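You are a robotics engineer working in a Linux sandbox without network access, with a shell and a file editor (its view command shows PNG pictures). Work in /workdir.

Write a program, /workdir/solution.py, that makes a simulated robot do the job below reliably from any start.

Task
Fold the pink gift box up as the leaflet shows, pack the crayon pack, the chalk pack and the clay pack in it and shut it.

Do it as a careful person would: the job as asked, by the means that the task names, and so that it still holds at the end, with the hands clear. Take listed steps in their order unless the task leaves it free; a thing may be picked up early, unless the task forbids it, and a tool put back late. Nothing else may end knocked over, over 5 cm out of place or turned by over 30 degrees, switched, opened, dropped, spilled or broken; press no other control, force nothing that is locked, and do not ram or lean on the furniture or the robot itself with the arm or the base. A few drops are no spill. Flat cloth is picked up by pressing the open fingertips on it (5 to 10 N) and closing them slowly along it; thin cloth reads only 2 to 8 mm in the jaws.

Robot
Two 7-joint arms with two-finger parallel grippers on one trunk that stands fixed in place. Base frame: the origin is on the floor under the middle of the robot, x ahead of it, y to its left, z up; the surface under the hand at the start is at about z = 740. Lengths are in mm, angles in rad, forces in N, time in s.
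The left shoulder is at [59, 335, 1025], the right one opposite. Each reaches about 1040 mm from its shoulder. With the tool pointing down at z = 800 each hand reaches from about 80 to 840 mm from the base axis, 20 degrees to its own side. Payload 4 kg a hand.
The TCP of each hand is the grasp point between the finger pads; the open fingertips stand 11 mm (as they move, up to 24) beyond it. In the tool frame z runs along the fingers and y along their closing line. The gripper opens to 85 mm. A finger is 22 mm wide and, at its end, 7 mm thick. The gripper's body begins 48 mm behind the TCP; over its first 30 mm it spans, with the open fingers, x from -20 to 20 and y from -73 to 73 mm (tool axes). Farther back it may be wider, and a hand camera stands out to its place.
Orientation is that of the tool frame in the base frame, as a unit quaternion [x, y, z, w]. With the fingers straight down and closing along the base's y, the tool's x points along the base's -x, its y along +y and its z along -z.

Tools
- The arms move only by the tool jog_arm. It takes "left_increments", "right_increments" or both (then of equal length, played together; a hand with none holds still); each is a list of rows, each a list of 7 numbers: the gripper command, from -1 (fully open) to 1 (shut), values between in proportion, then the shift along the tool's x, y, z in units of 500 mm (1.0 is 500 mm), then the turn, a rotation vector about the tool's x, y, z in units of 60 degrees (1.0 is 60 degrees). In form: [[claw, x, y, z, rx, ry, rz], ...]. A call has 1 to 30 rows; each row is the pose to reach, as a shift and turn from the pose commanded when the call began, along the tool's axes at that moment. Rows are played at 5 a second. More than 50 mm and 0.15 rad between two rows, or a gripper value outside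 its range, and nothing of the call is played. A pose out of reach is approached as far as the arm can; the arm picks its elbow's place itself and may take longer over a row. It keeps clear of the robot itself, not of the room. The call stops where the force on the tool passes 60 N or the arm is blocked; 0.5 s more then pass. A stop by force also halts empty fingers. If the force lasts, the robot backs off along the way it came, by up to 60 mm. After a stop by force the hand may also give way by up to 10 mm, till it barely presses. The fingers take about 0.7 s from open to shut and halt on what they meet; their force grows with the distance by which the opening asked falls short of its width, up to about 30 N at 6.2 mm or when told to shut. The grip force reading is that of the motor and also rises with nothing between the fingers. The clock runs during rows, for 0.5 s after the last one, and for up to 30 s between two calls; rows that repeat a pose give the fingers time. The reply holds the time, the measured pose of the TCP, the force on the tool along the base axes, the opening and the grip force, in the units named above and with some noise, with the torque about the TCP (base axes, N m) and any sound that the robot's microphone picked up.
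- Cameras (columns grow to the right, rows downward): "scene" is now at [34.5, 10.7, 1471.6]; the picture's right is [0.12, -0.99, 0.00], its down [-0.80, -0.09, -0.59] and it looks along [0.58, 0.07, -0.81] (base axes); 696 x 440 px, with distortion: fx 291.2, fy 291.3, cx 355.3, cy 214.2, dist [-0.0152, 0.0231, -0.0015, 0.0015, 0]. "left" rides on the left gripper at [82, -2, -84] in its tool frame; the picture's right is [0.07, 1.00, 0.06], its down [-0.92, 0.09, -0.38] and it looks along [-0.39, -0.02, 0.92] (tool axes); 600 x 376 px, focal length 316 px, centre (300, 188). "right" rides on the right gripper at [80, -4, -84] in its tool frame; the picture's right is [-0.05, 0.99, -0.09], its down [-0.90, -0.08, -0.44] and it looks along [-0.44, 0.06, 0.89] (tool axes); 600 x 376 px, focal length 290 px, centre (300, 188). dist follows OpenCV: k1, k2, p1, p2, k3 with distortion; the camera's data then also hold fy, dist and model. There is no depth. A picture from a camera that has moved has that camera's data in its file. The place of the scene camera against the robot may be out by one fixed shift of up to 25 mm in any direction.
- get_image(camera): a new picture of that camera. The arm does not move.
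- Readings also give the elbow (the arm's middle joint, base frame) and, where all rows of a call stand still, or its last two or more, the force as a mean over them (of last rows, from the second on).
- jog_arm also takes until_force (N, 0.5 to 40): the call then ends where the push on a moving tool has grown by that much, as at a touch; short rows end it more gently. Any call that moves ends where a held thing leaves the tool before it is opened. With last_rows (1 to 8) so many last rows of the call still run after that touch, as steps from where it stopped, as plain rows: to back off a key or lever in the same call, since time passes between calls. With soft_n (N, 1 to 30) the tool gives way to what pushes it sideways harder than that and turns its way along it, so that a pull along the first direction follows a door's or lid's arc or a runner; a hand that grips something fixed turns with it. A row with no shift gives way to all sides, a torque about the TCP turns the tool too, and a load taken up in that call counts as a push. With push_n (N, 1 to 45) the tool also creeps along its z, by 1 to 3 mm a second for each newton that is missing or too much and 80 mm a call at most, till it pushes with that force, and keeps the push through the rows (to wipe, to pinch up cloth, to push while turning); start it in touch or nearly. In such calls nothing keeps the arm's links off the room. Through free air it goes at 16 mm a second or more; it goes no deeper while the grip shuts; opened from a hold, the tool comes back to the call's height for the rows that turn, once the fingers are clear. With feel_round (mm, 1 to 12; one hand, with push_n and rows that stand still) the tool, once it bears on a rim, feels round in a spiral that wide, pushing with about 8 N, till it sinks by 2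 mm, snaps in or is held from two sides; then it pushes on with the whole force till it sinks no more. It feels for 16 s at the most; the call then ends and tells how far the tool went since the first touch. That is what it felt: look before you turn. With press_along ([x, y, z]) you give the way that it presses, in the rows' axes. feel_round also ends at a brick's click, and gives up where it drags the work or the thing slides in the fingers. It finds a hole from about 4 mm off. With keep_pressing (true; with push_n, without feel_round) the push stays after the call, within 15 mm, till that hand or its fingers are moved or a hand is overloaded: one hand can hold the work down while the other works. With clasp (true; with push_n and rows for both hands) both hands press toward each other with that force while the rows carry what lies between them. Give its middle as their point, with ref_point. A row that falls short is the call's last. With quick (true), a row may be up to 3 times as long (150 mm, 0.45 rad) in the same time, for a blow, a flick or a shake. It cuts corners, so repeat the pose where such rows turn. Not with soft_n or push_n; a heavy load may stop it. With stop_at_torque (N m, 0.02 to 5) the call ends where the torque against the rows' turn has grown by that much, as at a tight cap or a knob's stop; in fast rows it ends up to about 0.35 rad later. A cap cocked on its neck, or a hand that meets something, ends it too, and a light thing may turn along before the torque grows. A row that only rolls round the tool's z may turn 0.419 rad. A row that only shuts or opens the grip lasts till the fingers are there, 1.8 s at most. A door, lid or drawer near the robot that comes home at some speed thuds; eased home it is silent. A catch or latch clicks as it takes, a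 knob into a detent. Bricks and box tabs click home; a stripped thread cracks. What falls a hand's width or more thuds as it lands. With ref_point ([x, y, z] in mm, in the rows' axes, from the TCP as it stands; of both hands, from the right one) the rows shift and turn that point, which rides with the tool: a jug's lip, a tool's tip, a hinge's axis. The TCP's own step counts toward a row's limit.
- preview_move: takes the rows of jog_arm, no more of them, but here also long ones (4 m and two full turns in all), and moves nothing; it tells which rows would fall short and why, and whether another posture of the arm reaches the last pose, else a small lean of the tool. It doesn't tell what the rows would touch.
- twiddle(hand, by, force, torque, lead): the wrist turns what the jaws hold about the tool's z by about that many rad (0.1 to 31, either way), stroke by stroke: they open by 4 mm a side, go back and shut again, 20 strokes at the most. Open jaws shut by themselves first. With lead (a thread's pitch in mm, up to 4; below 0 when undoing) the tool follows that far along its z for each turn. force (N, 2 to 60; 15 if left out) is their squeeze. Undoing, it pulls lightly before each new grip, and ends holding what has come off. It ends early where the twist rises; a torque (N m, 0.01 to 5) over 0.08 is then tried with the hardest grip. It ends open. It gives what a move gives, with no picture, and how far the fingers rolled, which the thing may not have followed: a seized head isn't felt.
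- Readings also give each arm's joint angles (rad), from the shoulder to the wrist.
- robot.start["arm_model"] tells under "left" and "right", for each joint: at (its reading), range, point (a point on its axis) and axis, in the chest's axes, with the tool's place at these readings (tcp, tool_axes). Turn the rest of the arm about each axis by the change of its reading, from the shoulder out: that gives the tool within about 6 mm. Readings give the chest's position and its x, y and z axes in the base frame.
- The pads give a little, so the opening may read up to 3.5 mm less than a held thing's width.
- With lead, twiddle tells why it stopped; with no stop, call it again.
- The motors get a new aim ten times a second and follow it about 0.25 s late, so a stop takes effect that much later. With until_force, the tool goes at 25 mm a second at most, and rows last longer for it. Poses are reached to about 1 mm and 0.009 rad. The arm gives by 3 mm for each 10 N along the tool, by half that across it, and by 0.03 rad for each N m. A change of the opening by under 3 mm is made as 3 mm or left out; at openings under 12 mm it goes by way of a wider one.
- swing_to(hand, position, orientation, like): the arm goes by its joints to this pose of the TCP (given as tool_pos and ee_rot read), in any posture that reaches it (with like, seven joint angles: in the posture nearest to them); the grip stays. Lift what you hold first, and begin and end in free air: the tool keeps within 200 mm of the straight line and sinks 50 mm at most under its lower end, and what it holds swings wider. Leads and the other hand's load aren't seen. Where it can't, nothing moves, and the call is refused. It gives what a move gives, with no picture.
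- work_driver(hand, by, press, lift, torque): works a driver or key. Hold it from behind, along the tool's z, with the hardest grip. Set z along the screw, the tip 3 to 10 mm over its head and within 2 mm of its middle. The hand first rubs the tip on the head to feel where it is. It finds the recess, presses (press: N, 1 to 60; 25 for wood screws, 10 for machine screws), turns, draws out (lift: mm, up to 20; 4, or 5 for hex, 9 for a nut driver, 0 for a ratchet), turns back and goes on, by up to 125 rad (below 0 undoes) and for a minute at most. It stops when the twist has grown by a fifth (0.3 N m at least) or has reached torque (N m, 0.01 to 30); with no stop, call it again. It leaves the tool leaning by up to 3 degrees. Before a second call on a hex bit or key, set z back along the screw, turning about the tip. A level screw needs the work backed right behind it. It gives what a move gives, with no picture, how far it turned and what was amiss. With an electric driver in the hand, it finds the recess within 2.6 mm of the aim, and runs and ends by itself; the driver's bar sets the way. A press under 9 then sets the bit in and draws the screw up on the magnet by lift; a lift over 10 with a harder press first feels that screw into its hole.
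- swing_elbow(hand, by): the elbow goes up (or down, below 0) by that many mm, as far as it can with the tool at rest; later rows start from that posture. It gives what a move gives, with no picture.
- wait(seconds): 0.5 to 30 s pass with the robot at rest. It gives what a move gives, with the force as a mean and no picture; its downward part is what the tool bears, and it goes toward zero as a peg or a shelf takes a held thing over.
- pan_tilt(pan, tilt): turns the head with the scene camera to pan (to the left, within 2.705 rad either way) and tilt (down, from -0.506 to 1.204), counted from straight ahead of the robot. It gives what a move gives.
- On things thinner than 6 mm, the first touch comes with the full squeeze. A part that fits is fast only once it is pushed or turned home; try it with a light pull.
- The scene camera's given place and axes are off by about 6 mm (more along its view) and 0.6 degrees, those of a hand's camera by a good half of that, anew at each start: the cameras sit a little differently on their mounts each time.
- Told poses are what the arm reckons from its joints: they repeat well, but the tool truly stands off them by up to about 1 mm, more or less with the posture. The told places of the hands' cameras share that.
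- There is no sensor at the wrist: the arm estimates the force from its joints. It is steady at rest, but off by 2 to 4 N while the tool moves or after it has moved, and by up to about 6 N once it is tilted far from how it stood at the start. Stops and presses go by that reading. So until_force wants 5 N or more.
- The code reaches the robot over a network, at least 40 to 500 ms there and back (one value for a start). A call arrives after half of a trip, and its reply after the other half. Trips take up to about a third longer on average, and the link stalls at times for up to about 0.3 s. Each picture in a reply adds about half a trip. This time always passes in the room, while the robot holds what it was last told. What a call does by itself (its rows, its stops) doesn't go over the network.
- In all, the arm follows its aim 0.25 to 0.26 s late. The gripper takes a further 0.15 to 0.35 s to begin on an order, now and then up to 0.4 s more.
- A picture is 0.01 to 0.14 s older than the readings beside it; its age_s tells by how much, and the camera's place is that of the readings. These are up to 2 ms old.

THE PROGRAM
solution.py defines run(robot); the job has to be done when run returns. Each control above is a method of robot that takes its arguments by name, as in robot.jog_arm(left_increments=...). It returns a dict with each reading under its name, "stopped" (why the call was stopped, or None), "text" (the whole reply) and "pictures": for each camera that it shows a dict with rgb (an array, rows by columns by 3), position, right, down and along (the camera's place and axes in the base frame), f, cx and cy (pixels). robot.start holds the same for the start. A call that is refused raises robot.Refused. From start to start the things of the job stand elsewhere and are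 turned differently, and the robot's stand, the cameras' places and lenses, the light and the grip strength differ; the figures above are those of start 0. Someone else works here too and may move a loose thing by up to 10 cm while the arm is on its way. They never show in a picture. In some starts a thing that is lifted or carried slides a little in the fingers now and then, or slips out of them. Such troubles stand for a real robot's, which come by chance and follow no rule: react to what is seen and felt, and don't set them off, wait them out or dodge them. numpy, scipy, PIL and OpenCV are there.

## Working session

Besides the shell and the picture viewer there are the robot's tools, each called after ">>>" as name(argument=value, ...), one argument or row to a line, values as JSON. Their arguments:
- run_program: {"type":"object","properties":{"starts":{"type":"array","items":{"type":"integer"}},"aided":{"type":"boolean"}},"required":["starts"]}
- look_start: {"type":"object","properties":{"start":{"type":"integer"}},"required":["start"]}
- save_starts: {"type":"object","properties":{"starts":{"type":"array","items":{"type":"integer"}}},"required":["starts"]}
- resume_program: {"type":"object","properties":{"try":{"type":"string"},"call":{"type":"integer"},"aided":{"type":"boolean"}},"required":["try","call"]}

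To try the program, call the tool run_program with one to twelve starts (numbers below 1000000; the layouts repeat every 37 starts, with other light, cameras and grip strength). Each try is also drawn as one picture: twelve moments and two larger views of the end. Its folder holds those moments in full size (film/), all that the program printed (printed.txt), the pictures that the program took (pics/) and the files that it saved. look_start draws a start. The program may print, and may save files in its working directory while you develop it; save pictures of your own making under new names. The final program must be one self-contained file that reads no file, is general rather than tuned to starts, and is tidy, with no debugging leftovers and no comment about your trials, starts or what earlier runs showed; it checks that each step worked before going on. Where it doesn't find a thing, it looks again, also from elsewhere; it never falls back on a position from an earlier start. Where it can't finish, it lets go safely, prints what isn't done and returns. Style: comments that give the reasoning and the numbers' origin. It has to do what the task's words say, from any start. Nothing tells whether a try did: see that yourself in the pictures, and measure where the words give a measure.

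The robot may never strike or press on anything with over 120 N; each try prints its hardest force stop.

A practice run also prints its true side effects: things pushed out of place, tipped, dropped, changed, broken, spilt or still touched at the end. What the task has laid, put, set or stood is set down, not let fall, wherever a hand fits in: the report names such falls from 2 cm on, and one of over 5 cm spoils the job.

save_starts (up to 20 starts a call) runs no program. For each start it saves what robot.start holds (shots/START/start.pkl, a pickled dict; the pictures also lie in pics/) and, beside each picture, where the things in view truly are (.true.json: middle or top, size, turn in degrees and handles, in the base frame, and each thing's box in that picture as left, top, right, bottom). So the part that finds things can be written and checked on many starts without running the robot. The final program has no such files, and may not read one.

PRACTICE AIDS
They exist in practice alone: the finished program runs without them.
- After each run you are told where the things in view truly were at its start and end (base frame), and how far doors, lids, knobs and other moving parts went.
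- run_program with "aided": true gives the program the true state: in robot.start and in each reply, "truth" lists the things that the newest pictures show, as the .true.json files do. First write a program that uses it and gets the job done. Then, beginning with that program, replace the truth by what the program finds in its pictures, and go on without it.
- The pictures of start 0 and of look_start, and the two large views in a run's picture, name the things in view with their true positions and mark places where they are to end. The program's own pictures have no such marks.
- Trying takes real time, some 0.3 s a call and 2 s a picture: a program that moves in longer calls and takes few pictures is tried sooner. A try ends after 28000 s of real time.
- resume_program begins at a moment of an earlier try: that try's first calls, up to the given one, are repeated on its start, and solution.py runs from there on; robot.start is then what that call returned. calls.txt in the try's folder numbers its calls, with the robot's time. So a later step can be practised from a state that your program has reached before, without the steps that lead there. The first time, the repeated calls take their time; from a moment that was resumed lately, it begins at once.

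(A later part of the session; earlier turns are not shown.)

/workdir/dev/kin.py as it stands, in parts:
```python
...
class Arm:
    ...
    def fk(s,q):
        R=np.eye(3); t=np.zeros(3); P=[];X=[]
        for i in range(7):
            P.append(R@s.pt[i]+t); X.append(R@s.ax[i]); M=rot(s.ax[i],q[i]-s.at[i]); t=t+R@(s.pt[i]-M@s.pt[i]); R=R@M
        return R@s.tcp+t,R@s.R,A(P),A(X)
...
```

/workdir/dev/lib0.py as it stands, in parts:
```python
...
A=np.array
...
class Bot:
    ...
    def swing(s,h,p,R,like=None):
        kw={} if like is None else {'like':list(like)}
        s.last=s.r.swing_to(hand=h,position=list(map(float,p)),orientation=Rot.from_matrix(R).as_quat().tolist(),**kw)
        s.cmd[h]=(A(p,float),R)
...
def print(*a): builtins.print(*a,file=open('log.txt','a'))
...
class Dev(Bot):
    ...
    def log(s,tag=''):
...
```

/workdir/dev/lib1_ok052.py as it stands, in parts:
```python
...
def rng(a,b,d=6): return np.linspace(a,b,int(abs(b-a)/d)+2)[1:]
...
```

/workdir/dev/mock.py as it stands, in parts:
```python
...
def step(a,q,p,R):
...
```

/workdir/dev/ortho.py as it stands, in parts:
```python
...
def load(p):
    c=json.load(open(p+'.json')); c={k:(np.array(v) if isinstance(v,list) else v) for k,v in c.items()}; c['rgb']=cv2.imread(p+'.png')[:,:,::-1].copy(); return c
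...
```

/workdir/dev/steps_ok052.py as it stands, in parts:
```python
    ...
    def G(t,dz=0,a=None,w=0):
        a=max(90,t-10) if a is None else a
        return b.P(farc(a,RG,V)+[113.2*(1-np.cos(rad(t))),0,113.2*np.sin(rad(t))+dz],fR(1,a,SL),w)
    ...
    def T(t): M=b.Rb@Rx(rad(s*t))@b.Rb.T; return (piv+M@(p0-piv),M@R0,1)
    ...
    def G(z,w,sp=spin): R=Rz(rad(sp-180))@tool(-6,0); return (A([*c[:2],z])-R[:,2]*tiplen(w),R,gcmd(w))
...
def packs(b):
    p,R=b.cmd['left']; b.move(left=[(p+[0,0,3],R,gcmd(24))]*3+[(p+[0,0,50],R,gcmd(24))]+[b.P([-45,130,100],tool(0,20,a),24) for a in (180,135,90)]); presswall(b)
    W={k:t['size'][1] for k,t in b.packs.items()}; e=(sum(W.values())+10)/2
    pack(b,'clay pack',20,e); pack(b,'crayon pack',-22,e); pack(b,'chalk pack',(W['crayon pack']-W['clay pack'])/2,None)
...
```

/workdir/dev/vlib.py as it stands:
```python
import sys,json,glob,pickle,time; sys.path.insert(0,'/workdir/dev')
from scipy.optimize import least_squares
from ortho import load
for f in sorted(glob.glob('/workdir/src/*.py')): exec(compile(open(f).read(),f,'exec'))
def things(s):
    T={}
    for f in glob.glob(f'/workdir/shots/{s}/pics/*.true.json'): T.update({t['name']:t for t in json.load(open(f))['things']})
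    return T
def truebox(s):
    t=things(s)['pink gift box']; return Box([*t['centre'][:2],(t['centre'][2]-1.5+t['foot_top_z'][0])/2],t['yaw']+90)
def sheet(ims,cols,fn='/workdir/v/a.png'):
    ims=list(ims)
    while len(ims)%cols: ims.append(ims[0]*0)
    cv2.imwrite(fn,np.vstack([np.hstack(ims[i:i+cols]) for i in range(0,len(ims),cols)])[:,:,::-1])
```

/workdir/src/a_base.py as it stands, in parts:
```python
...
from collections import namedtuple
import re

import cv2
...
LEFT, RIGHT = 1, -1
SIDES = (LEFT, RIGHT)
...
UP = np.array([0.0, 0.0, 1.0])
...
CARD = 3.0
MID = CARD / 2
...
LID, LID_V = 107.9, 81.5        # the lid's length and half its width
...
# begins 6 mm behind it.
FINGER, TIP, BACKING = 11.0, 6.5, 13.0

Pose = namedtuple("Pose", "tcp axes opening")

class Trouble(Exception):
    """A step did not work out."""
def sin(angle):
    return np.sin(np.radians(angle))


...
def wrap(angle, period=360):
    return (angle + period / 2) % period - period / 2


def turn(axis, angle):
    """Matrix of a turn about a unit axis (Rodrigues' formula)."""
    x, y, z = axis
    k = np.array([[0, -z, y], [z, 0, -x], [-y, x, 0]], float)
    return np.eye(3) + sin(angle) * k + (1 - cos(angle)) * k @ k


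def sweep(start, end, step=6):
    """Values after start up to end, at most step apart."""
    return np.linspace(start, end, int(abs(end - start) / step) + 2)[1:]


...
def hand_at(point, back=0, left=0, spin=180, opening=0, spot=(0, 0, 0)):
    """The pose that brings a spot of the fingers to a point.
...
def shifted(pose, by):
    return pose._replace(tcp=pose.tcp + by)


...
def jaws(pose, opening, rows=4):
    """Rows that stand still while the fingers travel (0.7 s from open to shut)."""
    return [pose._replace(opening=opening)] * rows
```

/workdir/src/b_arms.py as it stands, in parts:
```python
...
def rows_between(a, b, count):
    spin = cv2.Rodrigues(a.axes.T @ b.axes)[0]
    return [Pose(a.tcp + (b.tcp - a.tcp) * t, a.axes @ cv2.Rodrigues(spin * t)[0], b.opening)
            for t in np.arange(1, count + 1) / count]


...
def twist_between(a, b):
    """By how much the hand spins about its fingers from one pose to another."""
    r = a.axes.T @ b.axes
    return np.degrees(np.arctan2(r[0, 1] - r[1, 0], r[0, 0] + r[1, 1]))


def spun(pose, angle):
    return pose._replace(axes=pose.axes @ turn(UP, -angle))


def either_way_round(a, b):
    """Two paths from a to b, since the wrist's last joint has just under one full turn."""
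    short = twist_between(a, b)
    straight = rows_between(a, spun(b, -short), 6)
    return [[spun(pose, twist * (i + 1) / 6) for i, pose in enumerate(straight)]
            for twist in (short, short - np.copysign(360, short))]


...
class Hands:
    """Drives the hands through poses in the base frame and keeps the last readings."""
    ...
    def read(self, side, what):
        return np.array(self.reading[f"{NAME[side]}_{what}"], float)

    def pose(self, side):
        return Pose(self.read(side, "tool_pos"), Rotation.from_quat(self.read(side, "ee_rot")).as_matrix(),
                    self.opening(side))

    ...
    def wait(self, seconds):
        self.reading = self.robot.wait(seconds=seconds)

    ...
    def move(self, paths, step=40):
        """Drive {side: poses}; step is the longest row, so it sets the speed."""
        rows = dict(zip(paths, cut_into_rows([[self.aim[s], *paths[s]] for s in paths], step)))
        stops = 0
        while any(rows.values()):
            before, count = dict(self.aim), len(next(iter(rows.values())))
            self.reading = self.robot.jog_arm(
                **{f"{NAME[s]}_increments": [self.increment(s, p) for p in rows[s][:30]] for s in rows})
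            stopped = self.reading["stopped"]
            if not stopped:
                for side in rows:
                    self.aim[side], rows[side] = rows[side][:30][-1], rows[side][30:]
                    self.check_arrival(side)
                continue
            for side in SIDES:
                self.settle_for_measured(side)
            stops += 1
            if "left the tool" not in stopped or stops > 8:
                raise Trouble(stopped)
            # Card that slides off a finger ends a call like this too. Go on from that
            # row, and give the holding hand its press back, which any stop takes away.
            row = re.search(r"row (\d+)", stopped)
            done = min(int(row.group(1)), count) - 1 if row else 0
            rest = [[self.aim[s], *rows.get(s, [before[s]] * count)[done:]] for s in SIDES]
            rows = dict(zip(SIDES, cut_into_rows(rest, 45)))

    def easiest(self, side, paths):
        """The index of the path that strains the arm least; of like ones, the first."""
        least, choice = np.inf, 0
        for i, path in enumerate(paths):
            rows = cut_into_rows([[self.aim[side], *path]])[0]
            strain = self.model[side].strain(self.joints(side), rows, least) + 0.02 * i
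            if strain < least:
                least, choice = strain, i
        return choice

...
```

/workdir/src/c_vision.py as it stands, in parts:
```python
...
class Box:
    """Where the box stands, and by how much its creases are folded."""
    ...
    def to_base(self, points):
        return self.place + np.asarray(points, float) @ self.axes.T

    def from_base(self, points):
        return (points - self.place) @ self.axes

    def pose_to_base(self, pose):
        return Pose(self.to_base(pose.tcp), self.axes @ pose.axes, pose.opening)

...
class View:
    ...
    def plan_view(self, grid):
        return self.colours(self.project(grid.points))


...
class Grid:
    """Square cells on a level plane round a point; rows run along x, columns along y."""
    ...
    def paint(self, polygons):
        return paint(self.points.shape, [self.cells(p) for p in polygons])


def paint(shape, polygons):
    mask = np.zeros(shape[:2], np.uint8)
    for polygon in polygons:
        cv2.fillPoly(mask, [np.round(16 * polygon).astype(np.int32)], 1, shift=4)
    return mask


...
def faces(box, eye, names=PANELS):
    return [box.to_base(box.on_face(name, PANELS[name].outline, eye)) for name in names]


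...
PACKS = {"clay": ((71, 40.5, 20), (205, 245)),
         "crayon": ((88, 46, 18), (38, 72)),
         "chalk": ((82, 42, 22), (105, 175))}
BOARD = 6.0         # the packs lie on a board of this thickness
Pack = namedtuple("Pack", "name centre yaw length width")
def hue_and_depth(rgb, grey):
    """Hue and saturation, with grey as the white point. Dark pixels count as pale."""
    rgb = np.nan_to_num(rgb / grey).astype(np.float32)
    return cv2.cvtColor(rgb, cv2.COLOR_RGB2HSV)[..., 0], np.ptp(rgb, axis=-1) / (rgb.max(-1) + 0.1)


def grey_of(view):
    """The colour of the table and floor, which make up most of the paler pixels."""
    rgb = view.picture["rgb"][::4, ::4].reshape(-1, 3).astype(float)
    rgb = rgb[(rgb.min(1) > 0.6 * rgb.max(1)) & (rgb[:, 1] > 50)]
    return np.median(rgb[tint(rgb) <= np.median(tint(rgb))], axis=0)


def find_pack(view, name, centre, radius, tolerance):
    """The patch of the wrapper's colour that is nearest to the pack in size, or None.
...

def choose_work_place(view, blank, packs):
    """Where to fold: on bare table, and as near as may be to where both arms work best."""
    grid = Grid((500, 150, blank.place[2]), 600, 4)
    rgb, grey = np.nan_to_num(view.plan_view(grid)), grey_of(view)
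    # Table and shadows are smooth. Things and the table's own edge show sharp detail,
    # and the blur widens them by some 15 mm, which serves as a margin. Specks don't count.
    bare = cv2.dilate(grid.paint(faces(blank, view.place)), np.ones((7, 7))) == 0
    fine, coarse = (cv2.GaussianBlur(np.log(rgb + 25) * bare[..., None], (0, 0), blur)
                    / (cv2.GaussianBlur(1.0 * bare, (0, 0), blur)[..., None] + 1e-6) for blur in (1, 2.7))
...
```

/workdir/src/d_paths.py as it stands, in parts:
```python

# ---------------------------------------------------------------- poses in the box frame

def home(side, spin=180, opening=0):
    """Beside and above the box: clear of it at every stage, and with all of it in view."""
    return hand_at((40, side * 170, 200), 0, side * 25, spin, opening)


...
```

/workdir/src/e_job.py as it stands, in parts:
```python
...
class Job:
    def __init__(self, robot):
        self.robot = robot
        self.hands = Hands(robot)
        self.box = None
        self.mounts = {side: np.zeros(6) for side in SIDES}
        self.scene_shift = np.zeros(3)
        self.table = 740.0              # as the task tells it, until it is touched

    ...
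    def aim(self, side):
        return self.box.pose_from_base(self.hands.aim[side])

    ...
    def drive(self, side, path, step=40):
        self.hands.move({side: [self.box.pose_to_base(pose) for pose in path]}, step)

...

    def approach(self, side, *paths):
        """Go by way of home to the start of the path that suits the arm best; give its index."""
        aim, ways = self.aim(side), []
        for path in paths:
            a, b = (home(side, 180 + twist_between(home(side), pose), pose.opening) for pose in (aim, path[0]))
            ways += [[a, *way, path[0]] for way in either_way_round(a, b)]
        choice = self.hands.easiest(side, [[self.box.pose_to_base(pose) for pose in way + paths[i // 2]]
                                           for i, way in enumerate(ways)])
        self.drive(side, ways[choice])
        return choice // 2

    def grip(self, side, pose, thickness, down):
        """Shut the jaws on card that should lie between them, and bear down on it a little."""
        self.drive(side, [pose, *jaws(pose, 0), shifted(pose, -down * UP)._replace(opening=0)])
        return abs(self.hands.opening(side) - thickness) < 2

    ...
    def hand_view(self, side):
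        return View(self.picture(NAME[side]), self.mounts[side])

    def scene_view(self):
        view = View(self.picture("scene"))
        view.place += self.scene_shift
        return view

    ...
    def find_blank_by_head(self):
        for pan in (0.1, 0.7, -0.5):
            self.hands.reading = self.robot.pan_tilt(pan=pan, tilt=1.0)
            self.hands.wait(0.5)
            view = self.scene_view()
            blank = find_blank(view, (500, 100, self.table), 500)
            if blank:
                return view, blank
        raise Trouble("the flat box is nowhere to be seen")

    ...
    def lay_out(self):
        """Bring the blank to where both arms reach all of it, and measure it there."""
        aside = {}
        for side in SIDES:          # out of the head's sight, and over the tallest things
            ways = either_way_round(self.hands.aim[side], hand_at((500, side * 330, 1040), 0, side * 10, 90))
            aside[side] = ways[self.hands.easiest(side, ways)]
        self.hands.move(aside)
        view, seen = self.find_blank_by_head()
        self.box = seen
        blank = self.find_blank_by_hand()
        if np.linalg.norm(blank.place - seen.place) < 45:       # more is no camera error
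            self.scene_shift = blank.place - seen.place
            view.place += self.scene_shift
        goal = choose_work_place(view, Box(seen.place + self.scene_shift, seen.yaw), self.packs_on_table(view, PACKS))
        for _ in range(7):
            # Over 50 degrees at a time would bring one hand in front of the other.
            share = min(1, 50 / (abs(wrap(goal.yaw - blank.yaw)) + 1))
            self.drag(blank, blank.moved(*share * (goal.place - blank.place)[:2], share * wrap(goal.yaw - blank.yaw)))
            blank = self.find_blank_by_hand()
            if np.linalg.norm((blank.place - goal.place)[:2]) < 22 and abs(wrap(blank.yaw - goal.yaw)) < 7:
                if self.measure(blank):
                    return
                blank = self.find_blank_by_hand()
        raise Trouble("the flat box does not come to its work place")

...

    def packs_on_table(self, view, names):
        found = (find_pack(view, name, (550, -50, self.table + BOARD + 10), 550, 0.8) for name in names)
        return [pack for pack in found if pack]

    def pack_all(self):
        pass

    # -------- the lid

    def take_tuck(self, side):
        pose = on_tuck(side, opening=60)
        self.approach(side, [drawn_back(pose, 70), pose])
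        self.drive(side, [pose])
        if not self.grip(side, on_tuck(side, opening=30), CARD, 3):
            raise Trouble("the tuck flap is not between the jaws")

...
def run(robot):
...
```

```bash
cd /workdir && python3 - <<'E'
p='src/c_vision.py'; s=open(p).read()
a=s.index("def choose_work_place"); 
s=s[:a]+'''class TableMap:
    """What lies round the flat blank, from one picture of the head camera."""

    def __init__(self, view, blank, packs):
        self.grid = grid = Grid((500, 150, blank.place[2]), 600, 4)
        rgb, grey = np.nan_to_num(view.plan_view(grid)), grey_of(view)
        # Table and shadows are smooth. Things and the table's own edge show sharp detail,
        # and the blur widens them by some 15 mm, which serves as a margin. Specks don't count.
        bare = cv2.dilate(grid.paint(faces(blank, view.place)), np.ones((7, 7))) == 0
        fine, coarse = (cv2.GaussianBlur(np.log(rgb + 25) * bare[..., None], (0, 0), blur)
                        / (cv2.GaussianBlur(1.0 * bare, (0, 0), blur)[..., None] + 1e-6) for blur in (1, 2.7))
        detail = ndimage.binary_erosion(bare, iterations=2) & (abs(fine - coarse).max(-1) > 0.018)
        labels = ndimage.label(detail)[0]
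        self.things = detail & (np.bincount(labels.ravel()) > 100)[labels]
        # Whatever has a strong colour and is no pack may be as tall as a bottle.
        self.raised = (hue_and_depth(rgb, grey)[1] > 0.45) & (rgb.max(-1) > 0.6 * grey.mean())
        self.tall = self.raised.copy()
        for pack in packs:
            self.tall &= np.linalg.norm(grid.points - pack.centre, axis=-1) > 80

    def work_place(self):
        """Where to fold: on bare table, as near as may be to where both arms work best."""
        def strip(front, back, half):
            return [np.array([(front, -half, 0), (front, half, 0), (back, half, 0), (back, -half, 0)])]

        # Most of the front wall may overhang the table. Beyond the side flaps, the fingers
        # need room over low things and the leaning hands need room over tall ones.
        lying = [face for face in faces(Box((0, 0, 0), 0), UP) if face[:, 0].min() > -60] + strip(-66, 0, 150)
        needs = ((self.things, lying), (self.raised, strip(-45, 45, 270)), (self.tall, strip(-58, 220, 390)))
        patch, best = Grid((0, 0, 0), 460, self.grid.cell), np.inf
        x, y, _ = np.moveaxis(self.grid.points, -1, 0)
        for yaw in range(-30, 21, 5):
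            cost = ((x - 470) / 80) ** 2 + ((y - 150) / 100) ** 2 + (yaw / 20) ** 2
            for blocked, shapes in needs:
                zone = patch.paint([shape @ turn(UP, yaw).T for shape in shapes])
                cost = cost + 0.2 * cv2.filter2D(blocked.astype(np.float32), -1, zone.astype(np.float32))
            if cost.min() < best:
                best, place = cost.min(), Box(self.grid.points.reshape(-1, 3)[cost.argmin()], yaw)
        return place
'''
open(p,'w').write(s)
p='src/e_job.py'; s=open(p).read()
s=s.replace('''        goal = choose_work_place(view, Box(seen.place + self.scene_shift, seen.yaw), self.packs_on_table(view, PACKS))
''','''        self.note_packs(view, PACKS)
        self.map = TableMap(view, Box(seen.place + self.scene_shift, seen.yaw), self.packs.values())
        goal = self.map.work_place()
''').replace('''        self.box = None
''','''        self.box = self.map = None
        self.packs = {}                 # where each was last seen
''')
a=s.index("    def packs_on_table"); b=s.index("    # -------- the lid")
s=s[:a]+'''    def note_packs(self, view, names):
        for name in names:
            pack = find_pack(view, name, (550, -50, self.table + BOARD + 10), 550, 0.8)
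            if pack:
                self.packs[name] = pack

    def swing_right_hand(self, *poses):
        """Go to whichever of these base frame poses the arm reaches best."""
        ways = [way for pose in poses for way in either_way_round(self.hands.aim[RIGHT], pose)]
        self.hands.move({RIGHT: ways[self.hands.easiest(RIGHT, ways)]})

    def look_for_pack(self, name):
        """With the hand where it was last seen; if it is gone, ask the head camera."""
        for pan in (0, -0.6, 0.5, None):
            if name in self.packs:
                centre = self.packs[name].centre
                self.swing_right_hand(*(hand_at(centre + 150 * UP, back, 0, 120, 85) for back in (0, -20, -35)))
                pack = find_pack(self.hand_view(RIGHT), name, centre, 200, 0.5)
                if pack:
                    return pack
            if pan is None:
                raise Trouble(f"the {name} pack is nowhere to be seen")
            self.swing_right_hand(aside(RIGHT))
            self.note_packs(self.scene_view(pan), [name])

    def plan_pick(self, pack, slot):
        """Choose the end of the pack that faces the lid, the hand's lean and the way over.

        Over the box the hand has to lean 6 degrees away from the lid, and more where the arm
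        is at full stretch. A sideways lean at the pick only tilts the pack into the jaws.
        """
        tall = np.vstack([self.map.grid.points[self.map.tall], self.box.to_base([(57, v, 0) for v in range(-130, 0, 10)])])
        plans = []
        for left, back, yaw in product((0, -12, 12), (-6, -16, -25), wrap(pack.yaw + 30, 180) + np.array([-30, 150])):
            above, pick = (Box(pack.centre, yaw).pose_to_base(hand_at(up * UP, back, left, opening=80)) for up in (100, 45))
            camera = pick.tcp + pick.axes @ (90, 0, -90)
            over = [self.box.pose_to_base(hand_at((4, v, w), back)) for v, w in ((-215, 60), (-160, 85), (slot, 85))]
            plans += [(np.linalg.norm((tall - camera)[:, :2], axis=1).min() < 35, yaw, back, left, there, [pick, *carry, *over])
                      for there in either_way_round(self.hands.aim[RIGHT], above) for carry in either_way_round(pick, over[0])]
        plans = [plan[1:] for plan in plans if not plan[0]] or [plan[1:] for plan in plans]
        return plans[self.hands.easiest(RIGHT, [there + carry for *_, there, carry in plans])]

    def bring_pack(self, name, slot):
        """Pick a pack up and hold it over its slot. Gives its height and the hand's lean,
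        or None if it was moved in the meantime or has slipped out."""
        self.packs[name] = guess = self.look_for_pack(name)
        yaw, back, left, there, carry = self.plan_pick(guess, slot)
        self.hands.move({RIGHT: there})
        view = self.hand_view(RIGHT)
        pack = find_pack(view, name, guess.centre, 120, 0.5)
        if not pack or np.linalg.norm(pack.centre - guess.centre) > 25 or abs(wrap(pack.yaw - yaw, 180)) > 15:
            return None
        yaw += wrap(pack.yaw - yaw, 180)

        def at(w, opening, spot=(0, 0, 0)):
            return Box((*pack.centre[:2], self.table), yaw).pose_to_base(hand_at(w * UP, back, left, 180, opening, spot))

        # A touch gives the pack's top, and with that its place free of parallax.
        usual = PACKS[name][0][2]
        touch = at(BOARD + usual + 2, 0, (-FINGER, np.sign(left) * TIP, 0))
        self.hands.press({RIGHT: touch}, 9)
        top = BOARD + usual + 2 + self.hands.pose(RIGHT).tcp[2] - touch.tcp[2]
        height = top - BOARD * (top > usual + BOARD / 2)
        self.hands.move({RIGHT: [at(top + 15, 0), *jaws(at(top + 15, 0), pack.width + 12)]})
        if height < usual - 6:
            return None
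        pack = find_pack(view, name, (*pack.centre[:2], self.table + top - height / 2), 120, 0.5) or pack
        self.hands.move({RIGHT: [at(w, pack.width + 12) for w in (top + 10, top - GRIP_DEPTH)]}, step=8)
        # The cartons are light, so the jaws are only asked a few mm under their width.
        for asked in pack.width - np.array([3, 7, 11]):
            self.hands.move({RIGHT: jaws(at(top - GRIP_DEPTH, pack.width), asked)})
            width = self.hands.opening(RIGHT)
            if width > asked + 1.5:
                break
        self.packs[name] = pack._replace(width=width)
        carry = [pose._replace(opening=asked) for pose in carry]
        for part in (carry[:1], carry[1:-2], carry[-2:]):
            self.hands.move({RIGHT: part})
            if self.hands.opening(RIGHT) < asked + 1:
                return None
        return height, back

    def push_pack_aside(self, side, pack, back):
        """The open jaws are too wide to go near a side wall, so shut fingers push the pack
        there. It stops 5 mm short of where the lid's wing comes down."""
        start = self.box.from_base(pack.centre)[1] - side * (pack.width / 2 + BACKING + 3)
        end = side * (LID_V - MID - 5 - pack.width - BACKING)
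        self.drive(RIGHT, jaws(hand_at((4, start, 45), back), 0, 5))
        self.drive(RIGHT, [hand_at((-6, v, w), back, spot=(-FINGER, 0, 0))
                           for v, w in ((start, 6), (end, 6), (end - side * 4, 6), (end - side * 4, 40))], step=7)

    def room_round(self, name, others):
        """How far the other packs are from where the fingers take this one."""
        if name not in self.packs:
            return 0
        pack, room = self.packs[name], 25
        fingers = Box(pack.centre, pack.yaw).to_base([(u, s * pack.width / 2, 0) for u in (-FINGER, FINGER) for s in SIDES])
        for other in (self.packs[n] for n in others if n != name and n in self.packs):
            beyond = abs(Box(other.centre, other.yaw).from_base(fingers)[:, :2]) - (other.length / 2, other.width / 2)
            room = min(room, np.linalg.norm(beyond.clip(0), axis=1).min())
        return room

    def pack_all(self):
        """Lay the packs side by side, lengthwise to the lid: left, right, then the middle."""
        waiting, tallest = list(PACKS), 0
        for side in (LEFT, RIGHT, 0):
            name = max(waiting, key=lambda n: self.room_round(n, waiting))
            packed = sorted((self.packs[n] for n in PACKS if n not in waiting), key=lambda p: self.box.from_base(p.centre)[1])
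            slot = 27 * side or (packed[0].width - packed[1].width) / 2
            for _ in range(5):
                held = self.bring_pack(name, slot)
                if held:
                    break
                self.drive(RIGHT, [shifted(self.aim(RIGHT), 70 * UP)])
            else:
                raise Trouble(f"the {name} pack cannot be picked up")
            (height, back), width = held, self.packs[name].width
            # An inward lean keeps the gripper off the side wall. In the middle the fingers
            # have to stay above the other two packs, some 12 mm short of the floor.
            w = CARD + (height - GRIP_DEPTH + width / 2 * sin(8) if side else tallest - FINGER * sin(back)) + 0.5
            down = hand_at((4, slot, w), back, -8 * side, 180, width)._replace(opening=self.hands.aim[RIGHT].opening)
            self.drive(RIGHT, [shifted(down, 50 * UP), down], step=10)
            self.drive(RIGHT, [*jaws(down, width + 6), shifted(down, 35 * UP)._replace(opening=width + 6)])
            self.packs[name] = self.packs[name]._replace(centre=self.box.to_base((0, slot, CARD + height / 2)))
            if side:
                self.push_pack_aside(side, self.packs[name], back)
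            self.drive(RIGHT, [hand_at((0, -10, 100), min(back, -12), opening=85)] * 4)
            self.hand_view(RIGHT)
            self.drive(RIGHT, [hand_at((0, -215, 130), back, opening=85)])
            tallest = max(tallest, height)
            waiting.remove(name)

'''+s[b:]
s=s.replace('''    def scene_view(self):
''','''    def scene_view(self, pan):
        self.robot.pan_tilt(pan=pan, tilt=1.0)
        self.hands.wait(0.5)
''').replace('''            self.hands.reading = self.robot.pan_tilt(pan=pan, tilt=1.0)
            self.hands.wait(0.5)
            view = self.scene_view()
''','''            view = self.scene_view(pan)
''').replace('''        aside = {}
        for side in SIDES:          # out of the head's sight, and over the tallest things
            ways = either_way_round(self.hands.aim[side], hand_at((500, side * 330, 1040), 0, side * 10, 90))
            aside[side] = ways[self.hands.easiest(side, ways)]
        self.hands.move(aside)
''','''        for side in SIDES:
            self.swing(side, aside(side))
''')
a=s.index("    def swing_right_hand"); b=s.index("    def look_for_pack"); s=s[:a]+s[b:]
s=s.replace("self.swing_right_hand(","self.swing(RIGHT, ").replace('''    def approach(self''','''    def swing(self, side, *poses):
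        """Go to whichever of these poses in the base frame the arm reaches best."""
        ways = [way for pose in poses for way in either_way_round(self.hands.aim[side], pose)]
        self.hands.move({side: ways[self.hands.easiest(side, ways)]})

    def approach(self''')
a=s.index("    def approach(self"); b=s.index("    def grip(self")
s=s[:a]+'''    def approach(self, side, path):
        """Go to the start of a path by way of home, where the hand has room to spin."""
        a, b = (home(side, 180 + twist_between(home(side), pose), pose.opening) for pose in (self.aim(side), path[0]))
        ways = [[a, *way] for way in either_way_round(a, b)]
        choice = self.hands.easiest(side, [[self.box.pose_to_base(pose) for pose in way + path] for way in ways])
        self.drive(side, ways[choice] + path[:1])

'''+s[b:]
open(p,'w').write(s)
p='src/d_paths.py'; s=open(p).read()
s=s.replace('''def home(''','''def aside(side):
    """In the base frame: out of the head camera's sight, and over the tallest things."""
    return hand_at((500, side * 330, 1040), 0, side * 10, 90)


def home(''',1).replace("poses in the box frame","poses, mostly in the box frame")
open(p,'w').write(s)
p='src/a_base.py'; s=open(p).read()
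s=s.replace("import re\n","from itertools import product\nimport re\n").replace('''FINGER, TIP, BACKING = 11.0, 6.5, 13.0
''','''FINGER, TIP, BACKING = 11.0, 6.5, 13.0
GRIP_DEPTH = 11.0               # how far the fingertips reach below a pack's top
''')
open(p,'w').write(s)
p='src/b_arms.py'; s=open(p).read()
s=s.replace('''    straight = rows_between(a, spun(b, -short), 6)
    return [[spun(pose, twist * (i + 1) / 6) for i, pose in enumerate(straight)]
            for twist in (short, short - np.copysign(360, short))]''','''    twists = (sweep(0, twist, 60) for twist in (short, short - np.copysign(360, short)))
    return [list(map(spun, rows_between(a, spun(b, -short), len(twist)), twist)) for twist in twists]''')
s=s.replace('''        """The index of the path that strains the arm least; of like ones, the first."""''','''        """The index of the path that strains the arm least. Of like ones, a shorter or an
        earlier one wins."""''').replace("rows, least) + 0.02 * i","rows, least) + 0.02 * len(rows) + 0.01 * i")
open(p,'w').write(s)
E
cat > dev/mock2.py <<'E'
# kinematic dry run of src/ : python3 dev/mock2.py "[start or (start,x,y,yaw),...]"
exec(open('/workdir/dev/vlib.py').read())
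import mock,kin,io,contextlib
def segd(a,b,c,d):
    t=np.linspace(0,1,9)[:,None]; return np.linalg.norm((a+(b-a)*t)[:,None]-(c+(d-c)*t),axis=2).min()
class Fake:
    class Refused(Exception): pass
    def __init__(s,n):
        s.start=pickle.load(open(f'/workdir/shots/{n}/start.pkl','rb')); s.s=dict(s.start); s.arm={h:kin.Arm(h,s.start) for h in('left','right')}; s.q={h:s.arm[h].at for h in s.arm}; s.tr=[]; s.near={}; s.n=0
    def jog_arm(s,**k):
        s.s=dict(s.s); s.n+=1; f=sys._getframe(1)
        while f.f_code.co_name in('move','drive','press','<genexpr>','approach','swing','grip'): f=f.f_back
        name=f'{f.f_code.co_name}{f.f_lineno}'; H=[h for h in s.arm if h+'_increments' in k]
        P0={h:(Rotation.from_quat(s.s[h+'_ee_rot']),np.array(s.s[h+'_tool_pos'])) for h in H}
        for i in range(len(k[H[0]+'_increments'])):
            for h in H:
                r=np.array(k[h+'_increments'][i]); assert abs(r[0])<=1; R0,p0=P0[h]
                p=p0+R0.apply(r[1:4]*500); R=R0*Rotation.from_rotvec(r[4:]*np.pi/3); old=s.q[h]
                s.q[h],e=mock.step(s.arm[h],old,p,R.as_matrix()); s.tr.append((name,h,s.q[h],s.arm[h].fk(s.q[h])[2],e,abs(s.q[h]-old).max()))
                s.s[h+'_tool_pos']=p; s.s[h+'_ee_rot']=R.as_quat(); s.s[h+'_opening']=(1-r[0])*42.5; s.s[h+'_joint angles']=s.q[h]
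            S=lambda F:[(F[2][3],F[2][5]),(F[2][5],F[0]-F[1][:,2]*100)]
            s.near[name]=min(s.near.get(name,999),min(segd(*a,*b) for a in S(s.arm['left'].fk(s.q['left'])) for b in S(s.arm['right'].fk(s.q['right']))))
        return s.s
    def __getattr__(s,n): return lambda **k:dict(s.s,pictures=s.start['pictures'])
def trial(a):
    n,*w=a if isinstance(a,tuple) else (a,); m=Fake(n); T=things(n); st={'b':truebox(n)}; G=globals()
    def press(s,poses,force): s.move({k:[p] for k,p in poses.items()})
    Hands.press=press
    def opening(s,side):
        f=sys._getframe(1); c=f.f_code.co_name; o=float(s.read(side,'opening'))
        return {'grip':f.f_locals.get('thickness'),'raise_blank':3,'roll_side':9.3,'bring_pack':o+3}.get(c,o)
    Hands.opening=opening
    class J(Job0):
        def find_blank_by_hand(s): return st['b']
        def drag(s,b,g): Job0.drag(s,b,g); st['b']=g
        def look(s,side): s.approach(side,[home(side)])
        def stands(s,*a): return True
        def packed(s,*a): return True
    G['Job']=J; G['calibrate']=lambda b,p:(b,{k:np.zeros(6) for k in SIDES})
    G['find_pack']=lambda v,name,*a:(lambda t:Pack(name,np.array(t['centre']),t['yaw'],*t['size'][:2]))(T[name+' pack'])
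    TableMap.work_place=(lambda s:Box((*w[:2],740),w[2])) if w else WP
    out=io.StringIO()
    with contextlib.redirect_stdout(out): run(m)
    bad={}
    for t in m.tr:
        if t[4]>1 or t[5]>.5:
            q=t[2]; A=m.arm[t[1]]; lim=[str(i+1) for i in range(7) if min(q[i]-A.rng[i,0],A.rng[i,1]-q[i])<.01]
            bad.setdefault(t[0]+'.'+t[1][0],set()).update(lim or ['far' if t[4]>1 else 'jump'])
    e=max(m.tr,key=lambda t:t[3][3,1]); j=min(m.tr,key=lambda t:t[2][3]); b=st['b']
    return f"{n} {b.place[0]:.0f},{b.place[1]:.0f},{b.yaw:.0f} {'' if 'shut.' in out.getvalue() else out.getvalue()[:50]} ey{e[3][3,1]:.0f} j4 {j[2][3]:.2f}{j[0]} near{min(m.near.values()):.0f}{min(m.near,key=m.near.get)} "+' '.join(k+':'+'/'.join(sorted(v)) for k,v in bad.items())
Job0=Job; WP=TableMap.work_place
if __name__=='__main__':
    from multiprocessing import Pool
    cv2.setNumThreads(1)
    for r in Pool(2).imap(trial,eval(sys.argv[1])): print(r)
E
export OMP_NUM_THREADS=1 OPENBLAS_NUM_THREADS=1; time python3 dev/mock2.py "[30,0,15,19,25,34,16,12]"
```

```text
30 468,150,0  ey482 j4 0.87bring_pack382 near127push_pack_aside423 look36.r:jump
0 472,150,0  ey492 j4 0.94look_for_pack351 near129bring_pack412 look36.r:jump
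15 536,150,-15  ey466 j4 0.03fold_front_wall196 near129bring_pack412 fold_front_wall196.l:4/6 fold_front_wall207.l:4/6 look36.r:jump fold_ears261.l:4/6 fold_ears262.l:4/6 roll_side294.l:jump
19 408,286,0  ey557 j4 0.31bring_pack382 near127bring_pack412 
25 576,170,5  ey496 j4 0.03fold_front_wall203 near127bring_pack412 fold_front_wall203.r:4 fold_front_wall205.r:4 fold_back_wall228.r:4/7 fold_back_wall229.r:4/7
34 536,178,0  ey504 j4 0.44fold_front_wall203 near127bring_pack412 
16 396,82,-5  ey444 j4 1.37fold_front_wall196 near129bring_pack412 push_round244.r:4
12 428,234,-10  ey532 j4 0.61bring_pack412 near129bring_pack412 look36.r:jump
real	0m22.278s
user	0m42.594s
sys	0m0.237s
```

```bash
cd /workdir && ls && wc -l src/*
```

```text
dev
last.sh
mk.sh
pics
runs
shots
solution.py
src
start0
v
  108 src/a_base.py
  205 src/b_arms.py
  352 src/c_vision.py
   80 src/d_paths.py
  531 src/e_job.py
 1276 total
```

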